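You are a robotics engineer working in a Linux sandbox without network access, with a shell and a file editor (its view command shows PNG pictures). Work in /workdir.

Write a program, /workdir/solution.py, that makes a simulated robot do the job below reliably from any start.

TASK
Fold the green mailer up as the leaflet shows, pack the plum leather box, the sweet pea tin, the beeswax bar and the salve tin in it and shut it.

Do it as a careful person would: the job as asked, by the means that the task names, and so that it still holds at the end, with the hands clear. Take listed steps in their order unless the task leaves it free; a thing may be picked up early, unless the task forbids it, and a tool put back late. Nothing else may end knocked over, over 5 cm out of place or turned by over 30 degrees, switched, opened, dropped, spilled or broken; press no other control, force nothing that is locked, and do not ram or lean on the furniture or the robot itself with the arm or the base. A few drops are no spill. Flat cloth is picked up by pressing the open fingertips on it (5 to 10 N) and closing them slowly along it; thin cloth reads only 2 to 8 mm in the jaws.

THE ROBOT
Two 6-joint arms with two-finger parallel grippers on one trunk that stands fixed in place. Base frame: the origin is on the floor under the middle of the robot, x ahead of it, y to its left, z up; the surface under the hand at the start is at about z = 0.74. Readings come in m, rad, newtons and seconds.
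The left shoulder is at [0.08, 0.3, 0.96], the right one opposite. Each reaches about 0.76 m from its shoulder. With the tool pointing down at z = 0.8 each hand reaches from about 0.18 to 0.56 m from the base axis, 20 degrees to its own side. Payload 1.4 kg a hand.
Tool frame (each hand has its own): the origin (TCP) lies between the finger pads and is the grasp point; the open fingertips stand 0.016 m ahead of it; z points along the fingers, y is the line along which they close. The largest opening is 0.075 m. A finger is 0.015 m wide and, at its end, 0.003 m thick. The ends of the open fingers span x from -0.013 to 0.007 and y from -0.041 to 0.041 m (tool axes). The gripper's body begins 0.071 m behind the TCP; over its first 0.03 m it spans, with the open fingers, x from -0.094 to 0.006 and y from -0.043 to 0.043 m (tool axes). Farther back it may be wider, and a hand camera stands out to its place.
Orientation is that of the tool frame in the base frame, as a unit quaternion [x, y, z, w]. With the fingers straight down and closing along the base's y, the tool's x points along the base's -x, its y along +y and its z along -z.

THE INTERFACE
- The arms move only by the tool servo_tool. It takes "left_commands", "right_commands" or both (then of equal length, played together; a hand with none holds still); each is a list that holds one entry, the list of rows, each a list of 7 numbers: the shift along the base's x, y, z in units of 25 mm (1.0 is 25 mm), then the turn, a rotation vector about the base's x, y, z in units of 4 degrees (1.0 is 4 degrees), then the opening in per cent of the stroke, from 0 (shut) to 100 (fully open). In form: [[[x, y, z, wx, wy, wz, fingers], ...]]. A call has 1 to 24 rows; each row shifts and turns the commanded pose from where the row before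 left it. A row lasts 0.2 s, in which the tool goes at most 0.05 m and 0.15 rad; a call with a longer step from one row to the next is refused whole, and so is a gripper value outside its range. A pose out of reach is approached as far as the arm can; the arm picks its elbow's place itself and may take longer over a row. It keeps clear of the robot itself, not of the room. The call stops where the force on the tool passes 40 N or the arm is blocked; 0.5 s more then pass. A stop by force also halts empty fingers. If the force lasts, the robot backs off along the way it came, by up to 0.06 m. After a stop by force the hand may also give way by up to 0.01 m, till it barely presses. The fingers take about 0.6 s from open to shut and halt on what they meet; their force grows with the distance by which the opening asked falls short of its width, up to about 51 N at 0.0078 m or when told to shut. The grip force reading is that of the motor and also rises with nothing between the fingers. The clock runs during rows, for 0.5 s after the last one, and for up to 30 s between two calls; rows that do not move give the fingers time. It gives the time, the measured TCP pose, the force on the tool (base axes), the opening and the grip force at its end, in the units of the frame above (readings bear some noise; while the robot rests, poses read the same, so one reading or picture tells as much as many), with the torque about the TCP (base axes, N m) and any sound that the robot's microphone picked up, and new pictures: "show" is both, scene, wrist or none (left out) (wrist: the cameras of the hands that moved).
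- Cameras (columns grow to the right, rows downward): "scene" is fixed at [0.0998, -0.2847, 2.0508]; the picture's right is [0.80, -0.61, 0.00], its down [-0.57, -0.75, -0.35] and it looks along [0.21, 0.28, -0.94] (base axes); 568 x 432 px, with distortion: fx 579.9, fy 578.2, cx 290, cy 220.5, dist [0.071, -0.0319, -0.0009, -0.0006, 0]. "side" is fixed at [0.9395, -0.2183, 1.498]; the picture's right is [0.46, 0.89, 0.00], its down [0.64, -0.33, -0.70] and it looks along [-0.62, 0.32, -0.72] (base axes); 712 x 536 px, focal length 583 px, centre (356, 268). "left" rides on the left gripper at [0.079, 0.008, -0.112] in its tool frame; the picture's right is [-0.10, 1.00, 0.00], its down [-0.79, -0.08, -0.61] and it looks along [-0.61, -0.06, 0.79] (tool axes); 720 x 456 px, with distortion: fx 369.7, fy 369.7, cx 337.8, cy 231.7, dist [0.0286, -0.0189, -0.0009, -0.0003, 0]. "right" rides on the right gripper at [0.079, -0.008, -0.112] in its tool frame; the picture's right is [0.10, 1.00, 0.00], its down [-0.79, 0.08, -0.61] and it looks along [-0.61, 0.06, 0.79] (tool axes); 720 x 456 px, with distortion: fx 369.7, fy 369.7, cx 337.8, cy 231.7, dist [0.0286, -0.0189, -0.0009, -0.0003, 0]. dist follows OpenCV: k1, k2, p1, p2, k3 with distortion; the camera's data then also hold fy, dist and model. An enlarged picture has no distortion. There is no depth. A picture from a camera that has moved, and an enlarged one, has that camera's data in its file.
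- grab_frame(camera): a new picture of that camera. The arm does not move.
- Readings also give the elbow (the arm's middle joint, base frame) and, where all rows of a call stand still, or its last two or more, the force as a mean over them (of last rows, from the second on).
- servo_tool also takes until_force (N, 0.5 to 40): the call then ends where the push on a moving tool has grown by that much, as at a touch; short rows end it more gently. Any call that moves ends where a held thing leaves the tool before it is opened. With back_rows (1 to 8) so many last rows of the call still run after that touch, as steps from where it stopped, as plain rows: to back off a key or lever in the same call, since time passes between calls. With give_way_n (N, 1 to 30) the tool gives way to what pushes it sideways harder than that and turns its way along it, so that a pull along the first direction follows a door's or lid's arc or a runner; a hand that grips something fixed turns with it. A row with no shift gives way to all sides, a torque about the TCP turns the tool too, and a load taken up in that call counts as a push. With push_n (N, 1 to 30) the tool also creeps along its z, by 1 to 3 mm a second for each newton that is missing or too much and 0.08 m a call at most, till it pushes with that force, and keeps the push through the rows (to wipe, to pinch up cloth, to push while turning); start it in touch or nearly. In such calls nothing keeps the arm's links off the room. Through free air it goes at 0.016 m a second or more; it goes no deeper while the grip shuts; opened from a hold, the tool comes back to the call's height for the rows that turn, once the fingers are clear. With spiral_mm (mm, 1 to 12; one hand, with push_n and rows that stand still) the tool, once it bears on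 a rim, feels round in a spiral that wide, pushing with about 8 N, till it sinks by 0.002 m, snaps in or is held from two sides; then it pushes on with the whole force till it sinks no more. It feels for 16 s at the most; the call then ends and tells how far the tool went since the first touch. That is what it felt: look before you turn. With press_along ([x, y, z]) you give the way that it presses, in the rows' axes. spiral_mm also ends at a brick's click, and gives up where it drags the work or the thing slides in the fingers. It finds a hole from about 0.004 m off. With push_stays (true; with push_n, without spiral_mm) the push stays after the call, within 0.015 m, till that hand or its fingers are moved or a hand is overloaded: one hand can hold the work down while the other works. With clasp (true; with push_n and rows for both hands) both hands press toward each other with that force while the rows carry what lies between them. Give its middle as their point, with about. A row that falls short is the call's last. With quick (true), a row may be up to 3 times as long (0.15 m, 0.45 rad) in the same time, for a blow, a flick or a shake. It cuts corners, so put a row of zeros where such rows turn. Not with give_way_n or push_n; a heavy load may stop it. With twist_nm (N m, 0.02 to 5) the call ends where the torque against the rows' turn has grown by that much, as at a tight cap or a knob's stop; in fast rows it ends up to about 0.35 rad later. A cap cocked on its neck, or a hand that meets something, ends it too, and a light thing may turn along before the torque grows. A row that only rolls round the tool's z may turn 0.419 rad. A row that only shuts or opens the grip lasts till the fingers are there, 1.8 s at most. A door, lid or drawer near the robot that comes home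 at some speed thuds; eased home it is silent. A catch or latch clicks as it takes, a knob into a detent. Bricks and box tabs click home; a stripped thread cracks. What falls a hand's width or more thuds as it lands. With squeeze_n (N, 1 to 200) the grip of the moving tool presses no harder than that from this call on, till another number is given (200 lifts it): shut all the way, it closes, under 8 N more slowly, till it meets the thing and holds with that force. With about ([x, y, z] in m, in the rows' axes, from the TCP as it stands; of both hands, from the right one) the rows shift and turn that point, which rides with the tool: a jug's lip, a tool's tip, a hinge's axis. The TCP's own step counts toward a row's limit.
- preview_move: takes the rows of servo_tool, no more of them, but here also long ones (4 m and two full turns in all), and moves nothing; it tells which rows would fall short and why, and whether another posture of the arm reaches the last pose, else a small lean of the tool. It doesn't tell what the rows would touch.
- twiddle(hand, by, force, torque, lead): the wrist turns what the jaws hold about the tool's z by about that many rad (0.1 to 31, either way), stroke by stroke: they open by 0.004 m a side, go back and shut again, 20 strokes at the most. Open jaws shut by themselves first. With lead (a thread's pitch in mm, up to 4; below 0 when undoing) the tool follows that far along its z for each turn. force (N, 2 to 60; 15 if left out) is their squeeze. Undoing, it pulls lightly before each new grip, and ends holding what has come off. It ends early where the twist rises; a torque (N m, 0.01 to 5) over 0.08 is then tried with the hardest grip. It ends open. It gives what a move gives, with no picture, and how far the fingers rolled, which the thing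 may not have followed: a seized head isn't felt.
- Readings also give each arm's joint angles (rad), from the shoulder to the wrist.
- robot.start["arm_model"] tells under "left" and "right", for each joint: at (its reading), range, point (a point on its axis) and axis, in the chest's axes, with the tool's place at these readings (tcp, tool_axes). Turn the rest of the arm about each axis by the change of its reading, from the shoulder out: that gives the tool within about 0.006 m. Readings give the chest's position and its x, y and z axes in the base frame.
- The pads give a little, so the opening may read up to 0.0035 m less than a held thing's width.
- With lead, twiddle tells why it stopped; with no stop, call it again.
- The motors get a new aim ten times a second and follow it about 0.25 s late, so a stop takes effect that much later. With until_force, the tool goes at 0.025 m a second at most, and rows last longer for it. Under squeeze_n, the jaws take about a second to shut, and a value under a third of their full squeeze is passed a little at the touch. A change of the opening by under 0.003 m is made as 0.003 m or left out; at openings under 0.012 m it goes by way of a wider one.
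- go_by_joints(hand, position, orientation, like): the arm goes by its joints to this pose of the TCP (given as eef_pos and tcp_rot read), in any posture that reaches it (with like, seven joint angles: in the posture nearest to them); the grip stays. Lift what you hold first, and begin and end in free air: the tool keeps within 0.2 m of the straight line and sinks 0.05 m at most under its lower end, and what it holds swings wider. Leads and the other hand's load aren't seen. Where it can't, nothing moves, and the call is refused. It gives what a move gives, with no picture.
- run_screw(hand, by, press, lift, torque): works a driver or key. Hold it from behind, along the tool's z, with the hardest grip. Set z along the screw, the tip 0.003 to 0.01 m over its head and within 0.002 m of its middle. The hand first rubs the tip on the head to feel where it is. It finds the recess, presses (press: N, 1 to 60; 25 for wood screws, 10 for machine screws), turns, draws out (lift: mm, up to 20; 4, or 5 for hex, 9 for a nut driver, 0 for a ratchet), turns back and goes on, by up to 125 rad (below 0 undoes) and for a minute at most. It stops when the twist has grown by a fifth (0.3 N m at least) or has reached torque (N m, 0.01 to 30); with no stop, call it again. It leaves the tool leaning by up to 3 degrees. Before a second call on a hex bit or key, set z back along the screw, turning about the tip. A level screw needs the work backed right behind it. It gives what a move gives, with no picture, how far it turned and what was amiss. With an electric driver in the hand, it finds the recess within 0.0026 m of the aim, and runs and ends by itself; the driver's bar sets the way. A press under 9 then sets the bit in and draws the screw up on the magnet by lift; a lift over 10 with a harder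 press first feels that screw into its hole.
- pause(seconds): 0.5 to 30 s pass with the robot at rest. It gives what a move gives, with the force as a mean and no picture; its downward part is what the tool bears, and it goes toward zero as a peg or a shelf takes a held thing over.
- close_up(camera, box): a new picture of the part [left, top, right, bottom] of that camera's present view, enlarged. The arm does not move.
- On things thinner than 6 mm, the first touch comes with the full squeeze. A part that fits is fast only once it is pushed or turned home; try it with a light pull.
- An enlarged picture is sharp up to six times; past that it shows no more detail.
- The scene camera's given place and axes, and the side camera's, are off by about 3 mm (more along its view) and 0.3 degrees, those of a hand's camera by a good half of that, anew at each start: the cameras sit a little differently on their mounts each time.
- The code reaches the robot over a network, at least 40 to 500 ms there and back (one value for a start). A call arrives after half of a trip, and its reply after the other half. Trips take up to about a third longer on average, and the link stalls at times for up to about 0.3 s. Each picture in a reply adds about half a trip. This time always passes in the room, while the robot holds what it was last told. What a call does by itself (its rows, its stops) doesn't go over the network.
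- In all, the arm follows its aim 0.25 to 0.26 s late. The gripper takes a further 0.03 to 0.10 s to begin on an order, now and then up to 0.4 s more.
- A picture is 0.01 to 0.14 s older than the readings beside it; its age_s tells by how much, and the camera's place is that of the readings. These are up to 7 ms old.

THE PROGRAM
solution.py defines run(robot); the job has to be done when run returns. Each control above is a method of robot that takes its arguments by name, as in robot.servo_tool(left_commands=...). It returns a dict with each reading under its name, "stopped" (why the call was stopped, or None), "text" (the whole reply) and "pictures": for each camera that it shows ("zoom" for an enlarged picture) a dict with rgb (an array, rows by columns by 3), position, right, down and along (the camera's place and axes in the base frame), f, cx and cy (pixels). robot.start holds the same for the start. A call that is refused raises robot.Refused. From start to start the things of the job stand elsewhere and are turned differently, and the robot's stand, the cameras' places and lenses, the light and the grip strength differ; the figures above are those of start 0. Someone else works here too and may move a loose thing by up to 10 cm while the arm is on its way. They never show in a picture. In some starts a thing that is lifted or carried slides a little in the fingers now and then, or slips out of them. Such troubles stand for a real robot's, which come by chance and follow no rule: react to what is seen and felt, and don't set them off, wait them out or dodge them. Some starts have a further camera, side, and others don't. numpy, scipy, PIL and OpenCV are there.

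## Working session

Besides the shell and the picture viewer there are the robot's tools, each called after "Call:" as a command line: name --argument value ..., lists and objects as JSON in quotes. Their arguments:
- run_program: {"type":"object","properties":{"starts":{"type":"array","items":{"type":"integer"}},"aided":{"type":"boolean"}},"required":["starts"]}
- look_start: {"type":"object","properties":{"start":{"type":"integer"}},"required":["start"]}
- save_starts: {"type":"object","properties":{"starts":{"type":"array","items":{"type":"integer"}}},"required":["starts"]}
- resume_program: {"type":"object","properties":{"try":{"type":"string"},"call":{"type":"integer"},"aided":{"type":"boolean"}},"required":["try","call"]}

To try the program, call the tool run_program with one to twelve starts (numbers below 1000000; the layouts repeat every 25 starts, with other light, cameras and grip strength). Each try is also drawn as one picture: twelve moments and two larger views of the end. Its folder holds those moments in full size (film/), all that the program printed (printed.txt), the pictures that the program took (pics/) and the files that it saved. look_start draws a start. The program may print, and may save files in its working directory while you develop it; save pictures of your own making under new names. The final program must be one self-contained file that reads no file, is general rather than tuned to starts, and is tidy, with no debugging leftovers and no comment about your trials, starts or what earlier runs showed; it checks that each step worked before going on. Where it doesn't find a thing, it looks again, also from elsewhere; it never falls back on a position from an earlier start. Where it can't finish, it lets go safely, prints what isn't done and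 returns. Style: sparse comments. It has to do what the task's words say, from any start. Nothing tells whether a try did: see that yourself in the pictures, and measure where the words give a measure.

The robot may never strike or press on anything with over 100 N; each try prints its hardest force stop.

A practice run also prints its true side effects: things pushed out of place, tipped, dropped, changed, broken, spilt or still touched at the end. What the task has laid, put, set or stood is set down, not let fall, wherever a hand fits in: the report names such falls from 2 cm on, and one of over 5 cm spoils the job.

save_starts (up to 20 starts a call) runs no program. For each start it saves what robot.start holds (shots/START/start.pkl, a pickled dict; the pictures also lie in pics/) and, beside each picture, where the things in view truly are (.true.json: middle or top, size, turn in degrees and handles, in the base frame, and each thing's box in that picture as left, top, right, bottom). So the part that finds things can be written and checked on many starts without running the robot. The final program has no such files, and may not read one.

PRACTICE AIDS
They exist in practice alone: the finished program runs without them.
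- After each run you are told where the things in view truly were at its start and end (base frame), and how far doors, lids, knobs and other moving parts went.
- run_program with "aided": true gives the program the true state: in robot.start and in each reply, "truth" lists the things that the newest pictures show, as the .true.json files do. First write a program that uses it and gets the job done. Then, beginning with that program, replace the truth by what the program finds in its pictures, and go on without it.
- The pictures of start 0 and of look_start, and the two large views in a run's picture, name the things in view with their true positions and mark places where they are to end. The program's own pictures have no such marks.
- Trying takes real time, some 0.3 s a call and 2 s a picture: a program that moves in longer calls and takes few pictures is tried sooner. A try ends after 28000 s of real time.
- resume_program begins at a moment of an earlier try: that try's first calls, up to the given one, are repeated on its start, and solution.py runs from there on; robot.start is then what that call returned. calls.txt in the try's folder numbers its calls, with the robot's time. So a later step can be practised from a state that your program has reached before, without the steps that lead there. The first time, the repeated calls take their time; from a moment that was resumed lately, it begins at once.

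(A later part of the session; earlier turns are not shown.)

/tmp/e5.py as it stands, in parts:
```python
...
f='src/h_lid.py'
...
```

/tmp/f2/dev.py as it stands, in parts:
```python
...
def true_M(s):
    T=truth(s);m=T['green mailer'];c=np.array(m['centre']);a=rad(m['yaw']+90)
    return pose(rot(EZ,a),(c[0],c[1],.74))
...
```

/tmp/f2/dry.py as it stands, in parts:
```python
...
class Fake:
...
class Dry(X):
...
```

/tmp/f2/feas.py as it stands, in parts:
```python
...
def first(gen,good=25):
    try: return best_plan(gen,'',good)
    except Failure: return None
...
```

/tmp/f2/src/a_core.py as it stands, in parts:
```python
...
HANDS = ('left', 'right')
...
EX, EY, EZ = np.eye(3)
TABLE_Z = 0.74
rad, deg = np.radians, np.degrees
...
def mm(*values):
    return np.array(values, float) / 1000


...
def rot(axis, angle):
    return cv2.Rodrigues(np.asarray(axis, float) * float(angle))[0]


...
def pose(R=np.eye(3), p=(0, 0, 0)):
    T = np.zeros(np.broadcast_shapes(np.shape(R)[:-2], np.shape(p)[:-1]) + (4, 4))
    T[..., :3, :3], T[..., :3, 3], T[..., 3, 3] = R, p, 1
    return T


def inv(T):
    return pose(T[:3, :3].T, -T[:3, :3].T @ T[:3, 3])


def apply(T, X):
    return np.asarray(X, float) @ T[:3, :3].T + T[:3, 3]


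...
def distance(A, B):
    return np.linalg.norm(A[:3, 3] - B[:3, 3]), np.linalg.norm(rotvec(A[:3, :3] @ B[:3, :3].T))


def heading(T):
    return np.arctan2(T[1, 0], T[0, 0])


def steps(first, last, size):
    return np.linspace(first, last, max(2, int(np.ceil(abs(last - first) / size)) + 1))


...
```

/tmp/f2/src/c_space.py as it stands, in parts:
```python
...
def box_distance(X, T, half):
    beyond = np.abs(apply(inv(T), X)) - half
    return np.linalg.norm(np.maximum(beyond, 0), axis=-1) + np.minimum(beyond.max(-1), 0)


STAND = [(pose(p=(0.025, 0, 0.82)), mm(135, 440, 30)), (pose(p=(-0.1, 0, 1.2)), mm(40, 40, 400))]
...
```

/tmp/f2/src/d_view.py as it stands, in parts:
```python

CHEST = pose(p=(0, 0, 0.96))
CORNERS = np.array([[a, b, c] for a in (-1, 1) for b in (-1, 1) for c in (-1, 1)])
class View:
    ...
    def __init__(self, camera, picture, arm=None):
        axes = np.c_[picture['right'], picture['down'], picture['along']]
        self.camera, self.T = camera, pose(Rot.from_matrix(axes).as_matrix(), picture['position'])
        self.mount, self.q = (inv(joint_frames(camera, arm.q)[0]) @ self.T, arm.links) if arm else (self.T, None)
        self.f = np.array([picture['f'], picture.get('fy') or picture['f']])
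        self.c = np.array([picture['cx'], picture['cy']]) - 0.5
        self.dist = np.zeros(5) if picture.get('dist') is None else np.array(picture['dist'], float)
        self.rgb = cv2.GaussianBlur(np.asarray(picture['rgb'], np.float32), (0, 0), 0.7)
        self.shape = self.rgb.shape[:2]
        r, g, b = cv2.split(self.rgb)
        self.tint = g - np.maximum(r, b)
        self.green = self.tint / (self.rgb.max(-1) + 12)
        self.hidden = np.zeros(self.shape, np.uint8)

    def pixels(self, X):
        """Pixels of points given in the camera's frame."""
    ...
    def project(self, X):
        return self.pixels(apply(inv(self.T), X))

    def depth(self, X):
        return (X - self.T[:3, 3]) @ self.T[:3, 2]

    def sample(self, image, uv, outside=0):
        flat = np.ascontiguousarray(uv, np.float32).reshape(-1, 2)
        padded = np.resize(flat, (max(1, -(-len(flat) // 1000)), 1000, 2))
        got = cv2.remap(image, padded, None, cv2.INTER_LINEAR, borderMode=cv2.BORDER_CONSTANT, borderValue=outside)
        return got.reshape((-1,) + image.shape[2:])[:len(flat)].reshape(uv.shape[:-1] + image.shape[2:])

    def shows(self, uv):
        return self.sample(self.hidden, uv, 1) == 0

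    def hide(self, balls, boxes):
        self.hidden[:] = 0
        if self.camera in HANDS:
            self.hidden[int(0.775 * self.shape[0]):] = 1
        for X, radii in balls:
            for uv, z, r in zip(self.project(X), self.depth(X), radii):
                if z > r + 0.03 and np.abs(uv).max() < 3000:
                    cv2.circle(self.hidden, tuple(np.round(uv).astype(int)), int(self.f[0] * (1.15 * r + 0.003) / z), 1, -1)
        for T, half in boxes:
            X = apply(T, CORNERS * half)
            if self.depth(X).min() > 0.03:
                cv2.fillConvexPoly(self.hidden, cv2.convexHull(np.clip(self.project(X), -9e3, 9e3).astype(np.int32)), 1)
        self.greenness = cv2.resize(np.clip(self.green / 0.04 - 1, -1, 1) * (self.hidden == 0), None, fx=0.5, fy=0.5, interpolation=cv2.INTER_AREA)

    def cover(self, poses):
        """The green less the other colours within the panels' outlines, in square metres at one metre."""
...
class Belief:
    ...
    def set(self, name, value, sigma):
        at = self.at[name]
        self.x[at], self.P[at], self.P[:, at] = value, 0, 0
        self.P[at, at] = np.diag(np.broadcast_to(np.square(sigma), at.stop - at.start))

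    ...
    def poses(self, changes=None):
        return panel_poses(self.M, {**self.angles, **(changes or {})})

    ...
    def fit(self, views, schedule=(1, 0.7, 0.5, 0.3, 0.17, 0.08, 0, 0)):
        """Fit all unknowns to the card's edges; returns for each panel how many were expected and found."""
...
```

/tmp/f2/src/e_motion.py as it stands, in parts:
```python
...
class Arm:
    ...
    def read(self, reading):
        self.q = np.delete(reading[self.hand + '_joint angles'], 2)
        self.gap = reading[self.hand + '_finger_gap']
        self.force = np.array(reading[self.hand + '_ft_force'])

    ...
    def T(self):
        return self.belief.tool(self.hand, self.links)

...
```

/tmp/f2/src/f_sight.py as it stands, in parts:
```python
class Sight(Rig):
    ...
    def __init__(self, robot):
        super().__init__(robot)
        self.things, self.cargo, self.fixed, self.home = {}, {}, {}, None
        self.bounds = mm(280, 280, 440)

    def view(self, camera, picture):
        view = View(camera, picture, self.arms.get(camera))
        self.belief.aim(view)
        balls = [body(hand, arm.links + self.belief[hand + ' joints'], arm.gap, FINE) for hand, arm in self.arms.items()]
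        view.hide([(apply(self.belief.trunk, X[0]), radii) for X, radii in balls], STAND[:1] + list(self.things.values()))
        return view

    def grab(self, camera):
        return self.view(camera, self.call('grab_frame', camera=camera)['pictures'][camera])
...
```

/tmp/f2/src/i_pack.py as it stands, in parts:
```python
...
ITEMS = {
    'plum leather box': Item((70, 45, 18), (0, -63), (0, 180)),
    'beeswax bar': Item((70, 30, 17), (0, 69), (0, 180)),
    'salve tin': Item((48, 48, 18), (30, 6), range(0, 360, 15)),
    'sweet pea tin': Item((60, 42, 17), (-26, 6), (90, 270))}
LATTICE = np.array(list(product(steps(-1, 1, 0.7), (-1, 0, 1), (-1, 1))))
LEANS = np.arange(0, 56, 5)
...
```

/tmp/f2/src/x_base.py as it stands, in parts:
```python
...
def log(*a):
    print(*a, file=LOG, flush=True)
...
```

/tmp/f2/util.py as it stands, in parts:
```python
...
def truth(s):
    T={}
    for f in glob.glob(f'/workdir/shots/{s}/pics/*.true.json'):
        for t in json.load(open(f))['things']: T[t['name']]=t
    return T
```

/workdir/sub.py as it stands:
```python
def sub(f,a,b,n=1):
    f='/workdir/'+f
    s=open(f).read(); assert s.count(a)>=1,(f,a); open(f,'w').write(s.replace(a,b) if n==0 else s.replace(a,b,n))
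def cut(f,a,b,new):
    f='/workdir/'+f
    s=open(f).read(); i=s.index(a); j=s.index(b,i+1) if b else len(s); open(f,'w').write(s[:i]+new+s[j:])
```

View /workdir/pics/a.png

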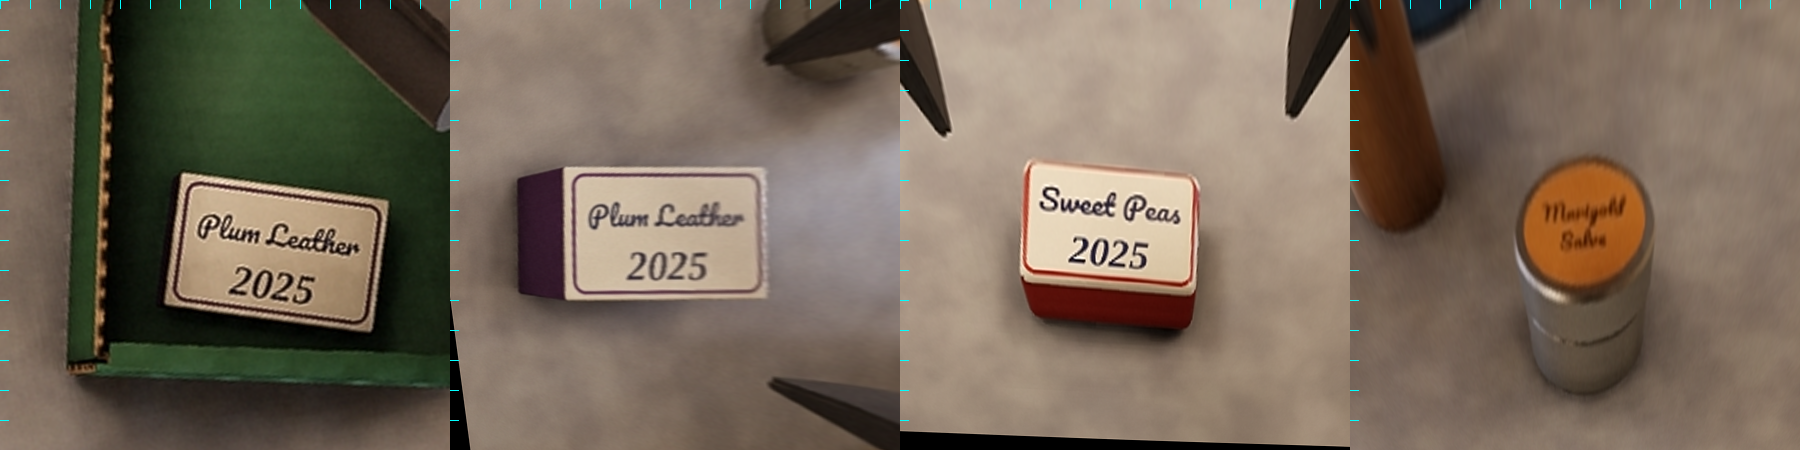

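```bash
cd /workdir; cp -r src /tmp/src_041; python3 - <<'E'
from sub import *
sub('src/d_view.py',"""        self.shape = self.rgb.shape[:2]
        r, g, b = cv2.split(self.rgb)
        self.tint = g - np.maximum(r, b)
        self.green = self.tint / (self.rgb.max(-1) + 12)
        self.hidden""","""        self.shape = self.rgb.shape[:2]
        self.hidden""")
sub('src/d_view.py',"""        self.greenness = cv2.resize(""","""
    def balance(self, table):
        \"\"\"Take the colour cast out by the table's colour, or by the one given where too little of it is seen.\"\"\"
        uv = self.project(TABLE_SPOTS)
        seen = self.sample(self.rgb, uv[self.shows(uv) & (self.depth(TABLE_SPOTS) > 0.05)])
        seen = seen[(seen[:, 0] + seen[:, 2] > 1.65 * seen[:, 1]) & (seen[:, 1] > 50)]
        self.table = np.median(seen, 0) if len(seen) > 120 else table
        self.colour = self.rgb / np.float32(self.table)
        r, g, b = cv2.split(self.colour * np.float32(TABLE_COLOUR * self.table[1] / TABLE_COLOUR[1]))
        self.tint = g - np.maximum(r, b)
        self.green = self.tint / (np.max([r, g, b], 0) + 12)
        self.greenness = cv2.resize(""")
sub('src/d_view.py',"""CHEST = pose""","""TABLE_COLOUR = np.array([160, 140, 120.0])
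TABLE_SPOTS = np.array(list(product(np.arange(0.3, 0.67, 0.01), np.arange(-0.33, 0.28, 0.01), [TABLE_Z])))
CHEST = pose""")
E
cat > src/e_items.py <<'E'


class Item:
    """Size, colours against the table's, the place in the box, and the turns of the jaws with which it is put there."""

    def __init__(self, size, top, side, line, place, turns):
        self.half, self.place, self.turns, self.round = mm(*size) / 2, mm(*place, 0), turns, size[0] == size[1]
        self.top, self.side, self.line = np.array(top), np.array(side), line
        a, b, h = self.half
        if self.round:
            self.normals = np.array([rot(EZ, turn) @ EX for turn in rad(np.arange(0, 360, 18))])
            self.rim = a * self.normals + h * EZ
        else:
            half = [((x, b, h), EY) for x in np.linspace(-0.82, 0.82, 6) * a] + [((a, y, h), EX) for y in np.linspace(-0.74, 0.74, 4) * b]
            self.rim, self.normals = (np.r_[part, np.multiply(part, (-1, -1, 1))] for part in zip(*half))

    def width(self, turn):
        return 2 * self.half[int(turn % 180 == 0)]

    def likeness(self, view, poses, flipped=False):
        """How much of the picture's variation round each pose the item's faces explain, up to 1."""
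        R = np.float32(poses[:, :3, :3]).transpose(0, 2, 1)
        rim, out, down = np.float32(self.rim) @ R + np.float32(poses[:, None, :3, 3]), np.float32(self.normals) @ R, -2 * self.half[2] * R[:, None, 2]
        sight = np.float32(view.T[:3, 3]) - rim
        front = (sight * out).sum(-1) / np.linalg.norm(sight, axis=-1)
        foot, blur = rim + down * (front > 0)[..., None], np.clip(1.3 * view.depth(poses[0, :3, 3]) / view.f[0], 0.0012, 0.003)
        inset, top = 0.003 * (self.round and not flipped), self.side if flipped else self.top
        edge = (top + self.side) / 2 if self.line and blur < 0.0016 else top
        faces = (((rim - (inset + blur) * out, top), (rim - (inset + 0.0032) * out, edge), (rim - (inset + 0.007) * out, top)),
                 ((rim + 0.25 * down, self.side), (rim + 0.75 * down, self.side)),
                 ((foot + (blur - inset * (front < 0)[..., None]) * out, None), (foot + 0.006 * out, None)))
        seen, weights, errors = [], [], []
        for face, weight, gains in zip(faces, (1, np.clip(6 * front - 0.4, 0, 1), 1), ((0.45, 1.3), (0.4, 1.7), None)):
            X = apply(np.float32(inv(view.T)), np.concatenate([points for points, _ in face], 1))
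            uv = view.pixels(X)
            rgb, w = view.sample(view.colour, uv), np.tile(weight * np.ones_like(front), len(face)) * (view.shows(uv) & (X[..., 2] > 0.03))
            if gains:
                want = np.repeat([colour for _, colour in face], len(self.rim), 0)
                want = want * np.clip((w * (rgb * want).sum(-1)).sum(1) / (w @ (want ** 2).sum(1) + 1e-6), *gains)[:, None, None]
            else:
                want = mean(rgb, w)
            seen.append(rgb)
            weights.append(w)
            errors.append(np.minimum(((rgb - want) ** 2 @ COLOUR_AXES_WEIGHT), 0.6))
        rgb, w, error = (np.concatenate(part, 1) for part in (seen, weights, errors))
        spread = np.minimum((rgb - mean(rgb, w)) ** 2 @ COLOUR_AXES_WEIGHT, 0.6)
        return (w * (spread - error)).sum(1) / ((w * spread).sum(1) + 3 + 0.12 * (w == 0).sum(1) * (weights[0].mean(1) < 0.9))


def mean(values, weights):
    return ((weights[..., None] * values).sum(1) / (weights.sum(1)[:, None] + 1e-6))[:, None]


COLOUR_AXES_WEIGHT = np.ones(3)
ITEMS = {
    'plum leather box': Item((70, 45, 18), (1.3, 1.3, 1.25), (0.3, 0.16, 0.38), True, (0, -63), (0, 180)),
    'beeswax bar': Item((70, 30, 17), (1.35, 1.15, 0.45), (1.05, 0.8, 0.2), False, (0, 69), (0, 180)),
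    'salve tin': Item((48, 48, 18), (1.35, 0.92, 0.42), (0.62, 0.6, 0.55), False, (30, 6), range(0, 360, 15)),
    'sweet pea tin': Item((60, 42, 17), (1.35, 1.35, 1.3), (0.72, 0.16, 0.14), True, (-26, 6), (90, 270))}
E
cat > t1.py <<'E'
from dry import *
def views(s):
    w=Dry(Fake(s)); w.fixed={}
    M=true_M(s); w.belief.set('place',(*M[:2,3],heading(M)),.0003)
    V=[w.view(c,p) for c,p in w.robot.start['pictures'].items()]
    w.belief.fit(V[:]); V=[w.view(c,p) for c,p in w.robot.start['pictures'].items()]
    return w,V
E
python3 - <<'E'
from sub import *
sub('src/f_sight.py',"""STAND[:1] + list(self.things.values()))
""","""STAND[:1] + list(self.things.values()))
        view.balance(self.tables.get(camera, TABLE_COLOUR))
        self.tables[camera] = view.table
""")
sub('src/f_sight.py',"self.things, self.cargo, self.fixed, self.home = {}, {}, {}, None","self.things, self.cargo, self.fixed, self.tables, self.home = {}, {}, {}, {}, None")
s=open('/workdir/src/i_pack.py').read(); s='\n\n'+s[s.index('LATTICE ='):]; open('/workdir/src/i_pack.py','w').write(s)
E
cat feas_d.txt; cat sub.py
```

```text
0.39 -0.08 0 backB:X backA:80 rhold2l:X
0.39 -0.08 6 backB:X backA:77 Aflap:44 tuckl:X rhold2l:X shutr:22
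0.39 -0.08 -6 backB:X backA:90 rhold2l:X
0.39 -0.11 0 backB:X backA:80 Aflap:27 tuckl:22 rhold2l:X shutr:41
0.39 -0.11 6 backB:X backA:78 Aflap:48 tuckl:X rhold2l:X wing2l:43 wingr:43 shutr:41
def sub(f,a,b,n=1):
    f='/workdir/'+f
    s=open(f).read(); assert s.count(a)>=1,(f,a); open(f,'w').write(s.replace(a,b) if n==0 else s.replace(a,b,n))
def cut(f,a,b,new):
    f='/workdir/'+f
    s=open(f).read(); i=s.index(a); j=s.index(b,i+1) if b else len(s); open(f,'w').write(s[:i]+new+s[j:])
```

```bash
cd /workdir; python3 - <<'E'
from sub import *
sub('src/d_view.py',"""    def shows(self, uv):
        return self.sample(self.hidden, uv, 1) == 0
""","""    def shows(self, uv, items=False):
        return self.sample(self.arms if items else self.hidden, uv, 1) == 0
""")
sub('src/d_view.py',"""        for T, half in boxes:
            X = apply(T, CORNERS * half)
""","""        for k, (T, half) in enumerate(STAND[:1] + boxes):
            X = apply(T, CORNERS * half)
""")
sub('src/d_view.py',"""cv2.convexHull(np.clip(self.project(X), -9e3, 9e3).astype(np.int32)), 1)
""","""cv2.convexHull(np.clip(self.project(X), -9e3, 9e3).astype(np.int32)), 1)
            if k == 0:
                self.arms = self.hidden.copy()
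""")
sub('src/f_sight.py',"STAND[:1] + list(self.things.values())","list(self.things.values())")
sub('src/e_items.py',"view.shows(uv) &","view.shows(uv, True) &")
sub('src/e_items.py',"""

def mean(values""","""
    def locate(self, view, around, span, flipped=False):
        \"\"\"The likeliest pose in the plane of this one, within this span of it, and its likeness.\"\"\"
        grid = np.stack(np.meshgrid(*(steps(-half, half, 0.007) for half in np.broadcast_to(span, 2))), -1)
        X = apply(around, np.dstack([grid, np.full(grid.shape[:2], self.half[2])]))
        uv = view.project(X)
        rgb = view.sample(view.colour, uv)
        busy = (cv2.blur(rgb ** 2, (9, 9)) - cv2.blur(rgb, (9, 9)) ** 2).sum(-1) > 0.02
        green = view.sample(view.green, uv) > 0.08
        grid = grid[busy & ~green & view.shows(uv, True) & (view.depth(X) > 0.05)]
        tries = np.array([(x, y, turn) for x, y in grid for turn in rad(np.arange(0, 180, 180 if self.round else 20))])
        if not len(tries):
            return around, 0

        def poses(tries):
            return around @ pose(Rot.from_rotvec(tries[:, 2:] * EZ).as_matrix(), tries * (1, 1, 0))

        def scores(tries):
            return np.concatenate([self.likeness(view, poses(tries[k:k + 3000]), flipped) for k in range(0, len(tries), 3000)])

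        score, best = scores(tries), []
        for _ in range(5):
            best.append(tries[score.argmax()].copy())
            score[np.linalg.norm(tries[:, :2] - best[-1][:2], axis=1) < 0.012] = -9
        best, moves = np.array(best), np.array(list(product((0, -1, 1), repeat=3))) * (1, 1, 30 * (not self.round))
        for step in mm(4, 3, 2, 1.4, 1, 0.6, 0.4):
            tries = best[:, None] + step * moves
            score = scores(tries.reshape(-1, 3)).reshape(len(best), -1)
            best = tries[np.arange(len(best)), score.argmax(1)]
        return poses(best)[score.max(1).argmax()], score.max()


def mean(values""")
E
cat >> t1.py <<'E'
R=[]
for s in eval(sys.argv[1]):
    w,V=views(s); T=truth(s)
    for n,item in ITEMS.items():
        out=[]
        for v in V:
            t0=time.time()
            P,sc=item.locate(v,pose(p=(.45,0,.74+item.half[2])),(.3,.55))
            e=np.linalg.norm(P[:2,3]-T[n]['centre'][:2])*1000; da=0 if item.round else (deg(heading(P))-T[n]['yaw']+90)%180-90
            uv=v.project(np.array(T[n]['centre'])+item.rim*.8); vis=v.shows(uv,True).mean()*(v.depth(np.array(T[n]['centre']))>0)
            out.append(f'{v.camera[:2]} v{vis:.1f} {sc:.2f} '+(f'{e:3.0f} {da:3.0f}' if e<25 else '   X   ')); R.append((s,n,v.camera,vis,sc,e,da,time.time()-t0,P))
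        if len(sys.argv)>2: print(s,n[:5],' | '.join(out))
pickle.dump(R,open('/tmp/R.pkl','wb'))
for n in ITEMS:
    for c in (('scene',),('side',),HANDS):
        r=[a for a in R if a[1]==n and a[2] in c]
        good=[a for a in r if a[3]>.9]
        print(n[:5],c[0],'visible',len(good),'found',sum(a[5]<25 for a in good),'scores',np.round(np.percentile([a[4] for a in good if a[5]<25] or [0],(0,15,50)),2),'err',np.round(np.percentile([a[5] for a in good if a[5]<25] or [0],(50,100)),1),'ang',np.round(np.percentile([abs(a[6]) for a in good if a[5]<25] or [0],(50,100)),1),'false',np.round(sorted(a[4] for a in r if a[5]>=25)[-3:],2),'t',round(np.mean([a[7] for a in r]),2))
E
python3 t1.py "range(4)" v | grep -v wall
```

```text
0 plum  sc v1.0 0.73   2  -1 | ri v0.4 0.28    X    | le v0.0 -0.05    X    | si v1.0 0.77   4   0
0 beesw sc v1.0 0.60   4   1 | ri v0.0 0.38    X    | le v0.0 0.39    X    | si v1.0 0.64   3  -1
0 salve sc v1.0 0.54   2   0 | ri v1.0 0.52    X    | le v0.0 0.33    X    | si v1.0 0.77   1   0
0 sweet sc v1.0 0.61    X    | ri v0.2 0.55    X    | le v1.0 0.48   3   1 | si v1.0 0.65   4   2
1 plum  sc v1.0 0.72   2  -0 | ri v0.4 0.17    X    | le v0.5 0.35    X    | si v0.2 0.47   2  -2
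1 beesw sc v1.0 0.58   3   0 | ri v0.0 0.22    X    | le v0.9 0.63   4  -1 | si v1.0 0.68   3  -1
1 salve sc v1.0 0.59   2   0 | ri v0.9 0.67   1   0 | le v1.0 0.67   2   0 | si v0.0 0.31    X   
1 sweet sc v1.0 0.58    X    | ri v0.1 0.17    X    | le v0.5 0.28    X    | si v1.0 0.62   3  -0
2 plum  sc v1.0 0.66   1   0 | ri v0.2 0.34    X    | le v0.6 0.53   1  -0 | si v1.0 0.73   2   0
2 beesw sc v1.0 0.62   1  -1 | ri v0.0 0.39    X    | le v1.0 0.49   3   0 | si v1.0 0.64   1  -0
2 salve sc v1.0 0.65   0   0 | ri v1.0 0.35   0   0 | le v0.0 0.34    X    | si v0.7 0.45    X   
2 sweet sc v1.0 0.66   2  -0 | ri v0.0 0.30    X    | le v1.0 0.61   3   2 | si v1.0 0.67   1   0
3 plum  sc v0.0 0.45    X    | ri v0.5 0.42    X    | le v0.0 0.33    X    | si v1.0 0.83   2  -1
3 beesw sc v1.0 0.43   1  -1 | ri v0.0 0.41    X    | le v0.0 0.23    X    | si v1.0 0.47   3   1
3 salve sc v0.1 0.31    X    | ri v1.0 0.56    X    | le v0.0 0.49    X    | si v1.0 0.67   2   0
3 sweet sc v1.0 0.61   1  -0 | ri v0.0 0.34    X    | le v0.1 0.34    X    | si v1.0 0.63   1   0
plum  scene visible 3 found 3 scores [0.66 0.68 0.72] err [1.7 2.2] ang [0.5 0.7] false [0.45] t 1.57
plum  side visible 3 found 3 scores [0.73 0.74 0.77] err [1.9 3.9] ang [0.2 1. ] false [] t 1.62
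plum  left visible 0 found 0 scores [0. 0. 0.] err [0. 0.] ang [0. 0.] false [0.34 0.35 0.42] t 0.97
beesw scene visible 4 found 4 scores [0.43 0.5  0.59] err [2.1 3.7] ang [0.7 1.3] false [] t 1.8
beesw side visible 4 found 4 scores [0.47 0.54 0.64] err [2.6 3.4] ang [0.5 0.8] false [] t 2.01
beesw left visible 2 found 2 scores [0.49 0.51 0.56] err [3.2 3.7] ang [0.3 0.6] false [0.39 0.39 0.41] t 1.06
salve scene visible 3 found 3 scores [0.54 0.55 0.59] err [1.5 2.3] ang [0. 0.] false [0.31] t 0.26
salve side visible 2 found 2 scores [0.67 0.69 0.72] err [1.7 2.3] ang [0. 0.] false [0.31 0.45] t 0.3
salve left visible 4 found 2 scores [0.35 0.4  0.51] err [1.1 1.7] ang [0. 0.] false [0.49 0.52 0.56] t 0.17
sweet scene visible 4 found 2 scores [0.61 0.61 0.63] err [1.7 1.9] ang [0.2 0.3] false [0.58 0.61] t 1.58
sweet side visible 4 found 4 scores [0.62 0.63 0.64] err [2.2 3.5] ang [0.3 1.7] false [] t 1.59
sweet left visible 2 found 2 scores [0.48 0.5  0.54] err [3.2 3.5] ang [1.3 1.9] false [0.34 0.34 0.55] t 0.84
```

```bash
cd /workdir; cat feas_d.txt; cat > t3.py <<'E'
exec(open('t1.py').read().split('R=[]')[0])
D={}
for s in range(25):
    w,V=views(s); T=truth(s)
    for n,item in ITEMS.items():
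        for v in V:
            P0=pose(rot(EZ,rad(T[n]['yaw'])),(*T[n]['centre'][:2],.74+item.half[2]))
            if v.shows(v.project(apply(P0,item.rim*1.2)),True).mean()<1 or v.depth(P0[:3,3])<0: continue
            P,sc=item.locate(v,P0,.007)
            if sc<.3 or distance(P,P0)[0]>.008: continue
            rim,out=apply(P,item.rim),item.normals@P[:3,:3].T; si=v.T[:3,3]-rim; fr=(si*out).sum(1)/np.linalg.norm(si,axis=1); dn=-2*item.half[2]*EZ
            c='wrist' if v.camera in HANDS else v.camera
            for k,X in [(f'in{d}',rim-d/1000*out) for d in (1.3,3.2,5,7,10)]+[('side',(rim+dn/2)[fr>.3]),('foot2',(rim+dn+.002*out)[fr>0]),('foot6',(rim+dn+.006*out)[fr>0]),('out2',(rim+.002*out)[fr<0]),('out6',(rim+.006*out)[fr<0])]:
                D.setdefault((n,k,c),[]).append(v.sample(v.colour,v.project(X)))
pickle.dump(D,open('/tmp/D.pkl','wb'))
A=np.array([[1,1,1],[1,-1,0],[.5,.5,-1]])/np.array([[3],[1],[1]])
for n in ITEMS:
    for k in dict.fromkeys(k for _,k,_ in D):
        o=[]
        for c in ('scene','side','wrist'):
            v=np.log(np.concatenate(D[n,k,c])+.12)@A.T
            o.append(' '.join(f'{a:5.2f}' for a in np.median(v,0))+' ~'+' '.join(f'{a:.2f}' for a in v.std(0)))
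        print(f'{n[:5]} {k:6}',' | '.join(o))
E
python3 t3.py | grep -v wall
```

```text
0.39 -0.08 0 backB:X backA:80 rhold2l:X
0.39 -0.08 6 backB:X backA:77 Aflap:44 tuckl:X rhold2l:X shutr:22
0.39 -0.08 -6 backB:X backA:90 rhold2l:X
0.39 -0.11 0 backB:X backA:80 Aflap:27 tuckl:22 rhold2l:X shutr:41
0.39 -0.11 6 backB:X backA:78 Aflap:48 tuckl:X rhold2l:X wing2l:43 wingr:43 shutr:41
0.39 -0.11 -6 backB:103 backA:93 rhold2l:X wing2l:48 wingr:48 shutr:41
0.39 0.08 0 backB:81 backA:113 fhoist:20 bridge:X lhold2r:X
0.39 0.08 6 backB:100 backA:102 bridge:34 lhold2r:X
0.39 0.08 -6 backB:77 backA:X fhoist:X bridge:X shutl:22 tuckr:X lhold2r:X
0.39 0.11 0 backB:77 backA:X fhoist:54 bridge:X shutl:41 tuckr:22 lhold2r:X
0.39 0.11 6 backB:103 backA:X bridge:48 wingl:48 shutl:41 lhold2r:X wing2r:48
0.39 0.11 -6 backB:76 backA:X fhoist:X bridge:X wingl:43 shutl:41 tuckr:X lhold2r:X wing2r:43
plum  in1.3   0.20  0.02 -0.01 ~0.13 0.02 0.03 |  0.22  0.00 -0.01 ~0.10 0.03 0.05 |  0.22  0.01 -0.01 ~0.08 0.02 0.03
plum  in3.2   0.30  0.01 -0.02 ~0.11 0.02 0.02 |  0.33 -0.00 -0.02 ~0.10 0.03 0.04 |  0.09  0.05  0.02 ~0.13 0.03 0.03
plum  in5     0.38 -0.00 -0.02 ~0.11 0.02 0.02 |  0.37 -0.01 -0.01 ~0.10 0.03 0.03 |  0.35 -0.00  0.01 ~0.06 0.01 0.03
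plum  in7     0.43 -0.02 -0.02 ~0.11 0.02 0.02 |  0.42 -0.02 -0.01 ~0.09 0.02 0.03 |  0.37 -0.01  0.02 ~0.09 0.01 0.03
plum  in10    0.45 -0.02 -0.02 ~0.15 0.02 0.02 |  0.43 -0.02 -0.01 ~0.13 0.02 0.03 |  0.36 -0.01  0.02 ~0.17 0.02 0.03
plum  side     nan   nan   nan ~nan nan nan | -0.88  0.30 -0.17 ~0.19 0.05 0.10 | -1.09  0.36 -0.19 ~0.16 0.02 0.05
plum  foot2  -0.31  0.04  0.03 ~0.18 0.02 0.04 | -0.30  0.04  0.01 ~0.26 0.02 0.04 | -0.41  0.04  0.02 ~0.17 0.02 0.03
plum  foot6  -0.28  0.02  0.02 ~0.20 0.02 0.03 | -0.25  0.04  0.04 ~0.22 0.02 0.03 | -0.25  0.04  0.03 ~0.16 0.02 0.03
plum  out2   -0.01  0.02  0.02 ~0.14 0.02 0.03 |  0.03  0.01  0.02 ~0.18 0.02 0.06 | -0.18  0.03  0.05 ~0.18 0.02 0.03
plum  out6   -0.14  0.02  0.02 ~0.18 0.02 0.03 | -0.08  0.01  0.01 ~0.23 0.03 0.08 | -0.12  0.03  0.03 ~0.13 0.02 0.03
numpy/_core/fromnumeric.py:3860: RuntimeWarning: Mean of empty slice.
  return _methods._mean(a, axis=axis, dtype=dtype,
numpy/_core/_methods.py:136: RuntimeWarning: invalid value encountered in divide
  ret = um.true_divide(
numpy/_core/_methods.py:222: RuntimeWarning: Degrees of freedom <= 0 for slice
  ret = _var(a, axis=axis, dtype=dtype, out=out, ddof=ddof,
numpy/_core/_methods.py:180: RuntimeWarning: invalid value encountered in divide
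  arrmean = um.true_divide(arrmean, div, out=arrmean,
numpy/_core/_methods.py:211: RuntimeWarning: invalid value encountered in divide
  ret = um.true_divide(
Traceback (most recent call last):
  File "/workdir/t3.py", line 21, in <module>
    v=np.log(np.concatenate(D[n,k,c])+.12)@A.T
                            ~^^^^^^^
KeyError: ('beeswax bar', 'in1.3', 'scene')
```

```bash
cd /workdir; python3 - <<'E'
from sub import *
sub('src/e_items.py',".sum(-1) > 0.02",".sum(-1) >= 0.02 * (len(grid) > 12)")
sub('t3.py','fr>.3','fr>.2')
E
python3 t3.py 2>&1 | grep -v wall
```

```text
plum  in1.3   0.18  0.02 -0.01 ~0.13 0.02 0.03 |  0.22  0.01 -0.01 ~0.09 0.02 0.05 |  0.21  0.01 -0.00 ~0.08 0.02 0.03
plum  in3.2   0.29  0.01 -0.01 ~0.11 0.02 0.03 |  0.33 -0.00 -0.01 ~0.09 0.02 0.04 |  0.12  0.05  0.02 ~0.14 0.03 0.03
plum  in5     0.36 -0.00 -0.01 ~0.11 0.02 0.03 |  0.37 -0.01 -0.01 ~0.09 0.02 0.03 |  0.34 -0.00  0.01 ~0.06 0.01 0.02
plum  in7     0.41 -0.01 -0.02 ~0.11 0.02 0.03 |  0.42 -0.01 -0.00 ~0.08 0.02 0.03 |  0.36 -0.01  0.02 ~0.08 0.01 0.02
plum  in10    0.43 -0.02 -0.01 ~0.15 0.02 0.03 |  0.43 -0.02  0.00 ~0.12 0.02 0.03 |  0.36 -0.02  0.02 ~0.16 0.02 0.03
plum  side   -0.57  0.11  0.09 ~0.20 0.03 0.05 | -1.06  0.31 -0.13 ~0.20 0.06 0.16 | -1.11  0.35 -0.15 ~0.16 0.03 0.06
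plum  foot2  -0.29  0.04  0.03 ~0.19 0.02 0.04 | -0.32  0.04  0.01 ~0.23 0.02 0.04 | -0.42  0.05  0.03 ~0.18 0.02 0.03
plum  foot6  -0.24  0.03  0.03 ~0.19 0.02 0.03 | -0.25  0.03  0.04 ~0.20 0.02 0.04 | -0.29  0.04  0.04 ~0.17 0.02 0.03
plum  out2   -0.03  0.02  0.02 ~0.16 0.02 0.03 |  0.09  0.02  0.02 ~0.16 0.02 0.05 | -0.13  0.03  0.04 ~0.20 0.02 0.04
plum  out6   -0.16  0.03  0.03 ~0.18 0.02 0.03 | -0.02  0.02  0.01 ~0.21 0.02 0.07 | -0.09  0.03  0.03 ~0.15 0.02 0.03
beesw in1.3   0.07  0.11  0.54 ~0.14 0.04 0.14 |  0.09  0.11  0.57 ~0.11 0.04 0.16 |  0.07  0.12  0.62 ~0.15 0.05 0.18
beesw in3.2   0.16  0.11  0.64 ~0.09 0.03 0.09 |  0.12  0.11  0.74 ~0.07 0.04 0.10 |  0.12  0.10  0.70 ~0.10 0.03 0.11
beesw in5     0.17  0.12  0.72 ~0.09 0.03 0.08 |  0.10  0.12  0.80 ~0.07 0.04 0.10 |  0.15  0.09  0.72 ~0.09 0.03 0.10
beesw in7     0.15  0.12  0.78 ~0.09 0.03 0.08 |  0.10  0.12  0.82 ~0.07 0.04 0.09 |  0.15  0.09  0.72 ~0.09 0.03 0.10
beesw in10    0.13  0.13  0.81 ~0.09 0.03 0.08 |  0.09  0.13  0.83 ~0.08 0.04 0.09 |  0.14  0.10  0.73 ~0.10 0.03 0.10
beesw side   -0.45  0.21  0.64 ~0.20 0.04 0.10 | -0.39  0.27  0.85 ~0.19 0.04 0.11 | -0.73  0.30  0.83 ~0.18 0.03 0.11
beesw foot2  -0.14  0.06  0.12 ~0.14 0.02 0.08 | -0.08  0.03  0.05 ~0.15 0.02 0.05 | -0.22  0.04  0.04 ~0.14 0.02 0.04
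beesw foot6  -0.04  0.02  0.02 ~0.14 0.02 0.03 | -0.01  0.01  0.01 ~0.14 0.02 0.03 | -0.02  0.02  0.02 ~0.12 0.02 0.04
beesw out2    0.12  0.04  0.18 ~0.14 0.03 0.06 |  0.09  0.03  0.10 ~0.13 0.03 0.08 |  0.14  0.01  0.04 ~0.17 0.02 0.05
beesw out6    0.15  0.00  0.01 ~0.14 0.02 0.04 |  0.14 -0.00  0.00 ~0.12 0.02 0.05 |  0.19 -0.01 -0.02 ~0.14 0.03 0.06
salve in1.3  -0.16  0.13  0.25 ~0.18 0.05 0.10 | -0.06  0.10  0.19 ~0.20 0.05 0.10 |  0.03  0.04  0.07 ~0.18 0.04 0.07
salve in3.2  -0.09  0.18  0.38 ~0.16 0.05 0.12 | -0.06  0.18  0.37 ~0.18 0.06 0.13 |  0.07  0.11  0.21 ~0.16 0.05 0.11
salve in5    -0.02  0.23  0.52 ~0.11 0.04 0.10 | -0.02  0.22  0.51 ~0.10 0.05 0.13 |  0.01  0.23  0.53 ~0.07 0.05 0.15
salve in7    -0.02  0.27  0.68 ~0.08 0.03 0.09 | -0.03  0.26  0.67 ~0.06 0.05 0.15 | -0.06  0.29  0.78 ~0.04 0.04 0.14
salve in10   -0.09  0.31  0.86 ~0.09 0.04 0.08 | -0.09  0.31  0.84 ~0.08 0.04 0.14 | -0.08  0.30  0.81 ~0.07 0.04 0.10
salve side   -0.50  0.08  0.15 ~0.13 0.03 0.05 | -0.51  0.04  0.10 ~0.16 0.02 0.05 | -0.55  0.04  0.11 ~0.17 0.02 0.04
salve foot2  -0.24  0.03  0.05 ~0.15 0.02 0.03 | -0.19  0.02  0.03 ~0.14 0.02 0.03 | -0.32  0.03  0.03 ~0.13 0.01 0.03
salve foot6  -0.17  0.02  0.03 ~0.13 0.01 0.03 | -0.14  0.02  0.02 ~0.13 0.02 0.03 | -0.18  0.02  0.03 ~0.12 0.01 0.03
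salve out2   -0.14  0.05  0.07 ~0.15 0.02 0.04 |  0.01  0.02  0.04 ~0.12 0.03 0.05 | -0.01  0.01  0.01 ~0.17 0.04 0.04
salve out6   -0.12  0.02  0.02 ~0.14 0.02 0.03 |  0.02  0.01  0.01 ~0.12 0.02 0.03 |  0.04  0.01  0.00 ~0.13 0.06 0.03
sweet in1.3   0.25  0.04  0.03 ~0.12 0.06 0.05 |  0.26  0.02  0.01 ~0.14 0.07 0.06 |  0.26  0.05  0.03 ~0.21 0.13 0.09
sweet in3.2   0.38  0.02  0.00 ~0.09 0.04 0.03 |  0.38 -0.00 -0.01 ~0.10 0.05 0.05 |  0.32  0.05  0.02 ~0.13 0.08 0.07
sweet in5     0.47 -0.00 -0.02 ~0.08 0.03 0.03 |  0.48 -0.04 -0.04 ~0.09 0.04 0.04 |  0.46 -0.02 -0.03 ~0.10 0.05 0.05
sweet in7     0.50 -0.02 -0.03 ~0.09 0.02 0.03 |  0.49 -0.06 -0.05 ~0.10 0.04 0.04 |  0.49 -0.04 -0.05 ~0.10 0.03 0.04
sweet in10    0.51 -0.04 -0.04 ~0.11 0.03 0.03 |  0.48 -0.06 -0.06 ~0.12 0.04 0.04 |  0.50 -0.05 -0.06 ~0.10 0.03 0.04
sweet side   -0.47  0.21  0.20 ~0.27 0.19 0.13 | -0.98  0.72  0.52 ~0.28 0.27 0.18 | -0.95  0.67  0.46 ~0.28 0.30 0.19
sweet foot2  -0.15  0.06  0.04 ~0.13 0.03 0.03 | -0.11  0.02  0.02 ~0.14 0.02 0.03 | -0.15  0.03  0.03 ~0.13 0.02 0.02
sweet foot6  -0.05  0.02  0.01 ~0.12 0.01 0.02 | -0.04  0.01  0.01 ~0.12 0.01 0.03 |  0.00  0.01  0.01 ~0.11 0.01 0.02
sweet out2    0.16  0.01  0.01 ~0.12 0.03 0.03 |  0.14  0.00 -0.00 ~0.11 0.02 0.03 |  0.17 -0.00 -0.01 ~0.14 0.02 0.02
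sweet out6    0.15 -0.00 -0.01 ~0.12 0.02 0.02 |  0.16 -0.00 -0.01 ~0.11 0.01 0.02 |  0.19 -0.01 -0.01 ~0.10 0.01 0.03
```

```bash
cd /workdir; cat > src/e_items.py <<'E'


class Item:
    """Size, tones of the top and the sides, the place in the box, and the turns of the jaws with which it is put there."""

    def __init__(self, size, top, side, place, turns):
        self.half, self.place, self.turns, self.round = mm(*size) / 2, mm(*place, 0), turns, size[0] == size[1]
        self.top, self.side = np.float32(top), np.float32(side)
        a, b, h = self.half
        if self.round:
            normals = np.array([rot(EZ, turn) @ EX for turn in rad(np.arange(0, 360, 18))])
            rim = a * normals + h * EZ
        else:
            half = [((x, b, h), EY) for x in np.linspace(-0.8, 0.8, 6) * a] + [((a, y, h), EX) for y in np.linspace(-0.7, 0.7, 4) * b]
            rim, normals = (np.r_[part, np.multiply(part, (-1, -1, 1))] for part in zip(*half))
        self.rim, self.normals = np.float32(rim), np.float32(normals)

    def width(self, turn):
        return 2 * self.half[int(turn % 180 == 0)]

    def likeness(self, view, poses, flipped):
        """How much of the picture's variation round each pose the item's faces explain, up to 1."""
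        blur = float(np.clip(1.5 * view.depth(poses[0, :3, 3]) / view.f[0], 0.0012, 0.004))
        T = np.float32(inv(view.T) @ poses).transpose(0, 2, 1)
        rim, out, down = self.rim @ T[:, :3, :3] + T[:, 3:, :3], self.normals @ T[:, :3, :3], -2 * float(self.half[2]) * T[:, 2:3, :3]
        front = -(rim * out).sum(-1) / np.linalg.norm(rim, axis=-1)
        inset, top = (0, self.side) if flipped else (0.003 * self.round, self.top)
        foot = np.where(front[..., None] > 0, rim + down, rim - inset * out)
        faces = (([rim - (inset + depth) * out for depth in (blur, 0.0055, 0.008)], 1, top, (-0.8, 0.3)),
                 ([rim + share * down for share in (0.35, 0.75)], np.clip(front * 0.012 / blur - 0.8, 0, 1), self.side, (-0.5, 0.6)),
                 ([foot + depth * out for depth in (blur, 0.007)], 1, None, None))
        tones, weights, errors, unseen = [], [], [], 0
        for rings, weight, want, light in faces:
            X = np.concatenate(rings, 1)
            uv = view.pixels(X)
            tone, seen = view.sample(view.tone, uv), view.shows(uv, True) & (X[..., 2] > 0.03)
            weight = np.tile(weight * np.ones_like(front), len(rings))
            w, unseen = weight * seen, unseen + (weight * ~seen).sum(1)
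            want = mean(tone, w) if want is None else want + np.clip(mean(tone - want, w), *light) * np.float32(EX)
            tones.append(tone)
            weights.append(w)
            errors.append(unlike(tone, want))
        tone, w, error = (np.concatenate(part, 1) for part in (tones, weights, errors))
        total = unlike(tone, mean(tone, w))
        return (w * (total - error)).sum(1) / ((w * total).sum(1) + 1.5 + 0.2 * unseen)

    def locate(self, view, around, span, flipped=False):
        """The likeliest poses in the plane of this one, within this span of it, each with its likeness; the best first."""
        grid = np.stack(np.meshgrid(*(steps(-half, half, 0.007) for half in np.broadcast_to(span, 2))), -1)
        X = apply(around, np.dstack([grid, np.full(grid.shape[:2], self.half[2])]))
        uv = view.project(X)
        seen = view.shows(uv, True) & (view.depth(X) > 0.05)
        near = unlike(cv2.blur(view.sample(view.tone, uv), (2, 2)) * (0.4, 1, 1), self.top * (0.4, 1, 1)) < 0.25
        tone = view.sample(view.tone, uv)
        busy = (cv2.blur(tone ** 2, (9, 9)) - cv2.blur(tone, (9, 9)) ** 2) @ TONE_WEIGHTS > 0.015
        grid = grid[seen & (near | flipped) & (busy | (len(grid) < 12))]
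        tries = np.array([(x, y, turn) for x, y in grid for turn in rad(np.arange(0, 180, 180 if self.round else 20))])
        if not len(tries):
            return [(0, around)]

        def poses(tries):
            return around @ pose(Rot.from_rotvec(tries[:, 2:] * EZ).as_matrix(), tries * (1, 1, 0))

        def scores(tries):
            return np.concatenate([self.likeness(view, poses(tries[k:k + 2000]), flipped) for k in range(0, len(tries), 2000)])

        score, best = scores(tries), []
        for _ in range(6):
            best.append(tries[score.argmax()].copy())
            score[np.linalg.norm(tries[:, :2] - best[-1][:2], axis=1) < 0.016] = -9
        best, moves = np.array(best), np.array(list(product((0, -1, 1), repeat=3))) * (1, 1, 30 * (not self.round))
        for step in mm(4, 3, 2, 1.4, 1, 0.6, 0.4):
            tries = best[:, None] + step * moves
            score = scores(tries.reshape(-1, 3)).reshape(len(best), -1)
            best = tries[np.arange(len(best)), score.argmax(1)]
        return sorted(zip(score.max(1), poses(best)), key=lambda found: -found[0])


def mean(values, weights):
    return (weights[:, None] @ values) / (weights.sum(1)[:, None, None] + 1e-6)


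def unlike(a, b):
    square = (a - b) ** 2 @ TONE_WEIGHTS
    return square / (1 + square / 0.8)


TONE_WEIGHTS = np.float32([1, 9, 3])
ITEMS = {
    'plum leather box': Item((70, 45, 18), (0.36, 0, 0), (-1.05, 0.32, -0.14), (0, -63), (0, 180)),
    'beeswax bar': Item((70, 30, 17), (0.13, 0.11, 0.76), (-0.55, 0.27, 0.83), (0, 69), (0, 180)),
    'salve tin': Item((48, 48, 18), (-0.07, 0.3, 0.8), (-0.52, 0.04, 0.11), (30, 6), range(0, 360, 15)),
    'sweet pea tin': Item((60, 42, 17), (0.45, -0.02, -0.03), (-0.95, 0.75, 0.5), (-26, 6), (90, 270))}
E
python3 - <<'E'
from sub import *
sub('src/d_view.py',"""        self.colour = self.rgb / np.float32(self.table)
        r, g, b = cv2.split(self.colour * np.float32(TABLE_COLOUR * self.table[1] / TABLE_COLOUR[1]))
""","""        colour = self.rgb / np.float32(self.table)
        self.tone = np.log(colour + 0.12) @ TONE_AXES
        r, g, b = cv2.split(colour * np.float32(TABLE_COLOUR * self.table[1] / TABLE_COLOUR[1]))
""")
sub('src/d_view.py',"CHEST = pose","""# A tone is lightness, redness and yellowness, against the table's colour.
TONE_AXES = np.float32([[1 / 3, 1, 0.5], [1 / 3, -1, 0.5], [1 / 3, 0, -1]])
CHEST = pose""")
sub('t1.py',"P,sc=item.locate(v,pose(p=(.45,0,.74+item.half[2])),(.3,.55))","F=item.locate(v,pose(p=(.45,0,.74+item.half[2])),(.3,.55)); sc,P=F[0]; rank=[k for k,(a,b) in enumerate(F) if np.linalg.norm(b[:2,3]-T[n]['centre'][:2])<.02]")
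sub('t1.py',"time.time()-t0,P))","time.time()-t0,P,rank[0] if rank else 9))")
sub('t1.py',"'t',round","'ranks',[(a[0],a[9]) for a in good if a[9]],'t',round")
E
python3 t1.py "range(25)" | grep -v wall
```

```text
plum  scene visible 19 found 19 scores [0.53 0.59 0.68] err [1.6 3.6] ang [0.5 2.1] false [0.32 0.34 0.35] ranks [] t 0.54
plum  side visible 8 found 8 scores [0.59 0.66 0.74] err [2.  3.1] ang [0.5 1.9] false [0.36 0.37 0.37] ranks [] t 0.55
plum  left visible 17 found 16 scores [0.58 0.64 0.72] err [2.3 3.3] ang [0.5 2.6] false [0.36 0.36 0.46] ranks [(13, 9)] t 0.31
beesw scene visible 14 found 14 scores [0.61 0.78 0.81] err [2.  4.4] ang [0.4 2.9] false [0.05 0.13 0.19] ranks [] t 0.03
beesw side visible 25 found 25 scores [0.51 0.69 0.78] err [2. 4.] ang [0.4 3. ] false [] ranks [] t 0.03
beesw left visible 14 found 14 scores [0.44 0.52 0.74] err [2.1 3.7] ang [0.4 1.8] false [0.22 0.24 0.25] ranks [] t 0.02
salve scene visible 19 found 19 scores [0.61 0.76 0.81] err [1.3 3. ] ang [0. 0.] false [0.25 0.32 0.39] ranks [] t 0.02
salve side visible 16 found 16 scores [0.6  0.67 0.76] err [1.4 3.5] ang [0. 0.] false [0.46 0.46 0.47] ranks [] t 0.03
salve left visible 15 found 14 scores [0.59 0.63 0.69] err [1.8 4. ] ang [0. 0.] false [0.51 0.52 0.53] ranks [(7, 9)] t 0.02
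sweet scene visible 17 found 6 scores [0.35 0.44 0.55] err [ 1.8 13.4] ang [ 1.4 83.7] false [0.68 0.68 0.69] ranks [(0, 1), (1, 1), (5, 9), (6, 1), (8, 1), (11, 9), (13, 9), (15, 1), (17, 9), (19, 9), (21, 9)] t 0.5
sweet side visible 25 found 24 scores [0.42 0.51 0.61] err [ 3.  14.6] ang [ 0.7 88.8] false [0.14] ranks [(7, 9)] t 0.53
sweet left visible 17 found 17 scores [0.39 0.5  0.65] err [2.  3.6] ang [0.6 7.8] false [0.34 0.34 0.36] ranks [] t 0.29
```

```bash
cd /workdir; python3 - <<'E'
from sub import *
cut('src/e_items.py',"        faces = (","        tones, weights","""        wide = np.clip(front * 0.007 / blur, 0, 1)
        faces = (([rim - (inset + depth) * out for depth in (blur, 0.0055, 0.008)], 1, top, (-0.8, 0.3)),
                 ([rim + share * down for share in (0.4, 0.7)], np.minimum(2 * wide, 1), np.tile(wide, 2)[..., None] * self.side, (-0.5, 0.5)),
                 ([foot + depth * out for depth in (blur, 0.007)], 1, None, None))
""")
sub('src/e_items.py',"def locate(self, view, around, span, flipped=False):","def locate(self, view, around, span, flipped=False, taken=()):")
sub('src/e_items.py',"""        near = unlike(cv2.blur(view.sample(view.tone, uv), (2, 2)) * (0.4, 1, 1), self.top * (0.4, 1, 1)) < 0.25
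        tone = view.sample(view.tone, uv)
""","""        for T, half in taken:
            seen &= box_distance(X, T, half) > 0.012
        tone = view.sample(view.tone, uv)
        near = unlike(cv2.blur(tone, (2, 2)) * (0.4, 1, 1), self.top * (0.4, 1, 1)) < 0.25
""")
sub('t1.py',"(.3,.55)); sc","(.3,.55),taken=[(pose(rot(EZ,rad(T[o]['yaw'])),T[o]['centre']),ITEMS[o].half) for o in list(ITEMS)[:list(ITEMS).index(n)]]); sc")
E
python3 t1.py "range(25)" | grep -v wall
```

```text
plum  scene visible 19 found 19 scores [0.58 0.62 0.68] err [2.2 3.6] ang [0.4 1.5] false [0.36 0.39 0.42] ranks [] t 0.56
plum  side visible 8 found 8 scores [0.63 0.68 0.74] err [2.6 4.1] ang [1.1 4. ] false [0.39 0.4  0.4 ] ranks [] t 0.58
plum  left visible 17 found 16 scores [0.62 0.66 0.74] err [2.3 3.4] ang [0.6 2.3] false [0.37 0.45 0.47] ranks [(13, 9)] t 0.32
beesw scene visible 14 found 14 scores [0.63 0.74 0.81] err [2.7 4.9] ang [0.4 1.4] false [0.05 0.13 0.18] ranks [] t 0.03
beesw side visible 25 found 25 scores [0.55 0.7  0.81] err [1.6 4. ] ang [0.4 2.8] false [] ranks [] t 0.03
beesw left visible 14 found 14 scores [0.48 0.57 0.75] err [2.2 4.4] ang [0.3 1.8] false [0.21 0.22 0.25] ranks [] t 0.02
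salve scene visible 19 found 19 scores [0.65 0.76 0.81] err [1.7 2.8] ang [0. 0.] false [0.31 0.36 0.4 ] ranks [] t 0.03
salve side visible 16 found 16 scores [0.62 0.69 0.76] err [1.3 3.5] ang [0. 0.] false [0.33 0.48 0.48] ranks [] t 0.03
salve left visible 15 found 14 scores [0.59 0.64 0.7 ] err [1.9 4. ] ang [0. 0.] false [0.52 0.52 0.54] ranks [(7, 9)] t 0.02
sweet scene visible 17 found 14 scores [0.28 0.37 0.51] err [ 1.7 13.6] ang [ 1.2 87.9] false [0.24 0.24 0.26] ranks [(5, 9), (19, 9), (21, 9)] t 0.51
sweet side visible 25 found 24 scores [0.37 0.59 0.68] err [ 2.7 14.4] ang [ 1.  88.8] false [0.14] ranks [(7, 9)] t 0.54
sweet left visible 17 found 17 scores [0.46 0.53 0.66] err [2.  4.6] ang [0.6 3. ] false [0.26 0.28 0.32] ranks [] t 0.3
```

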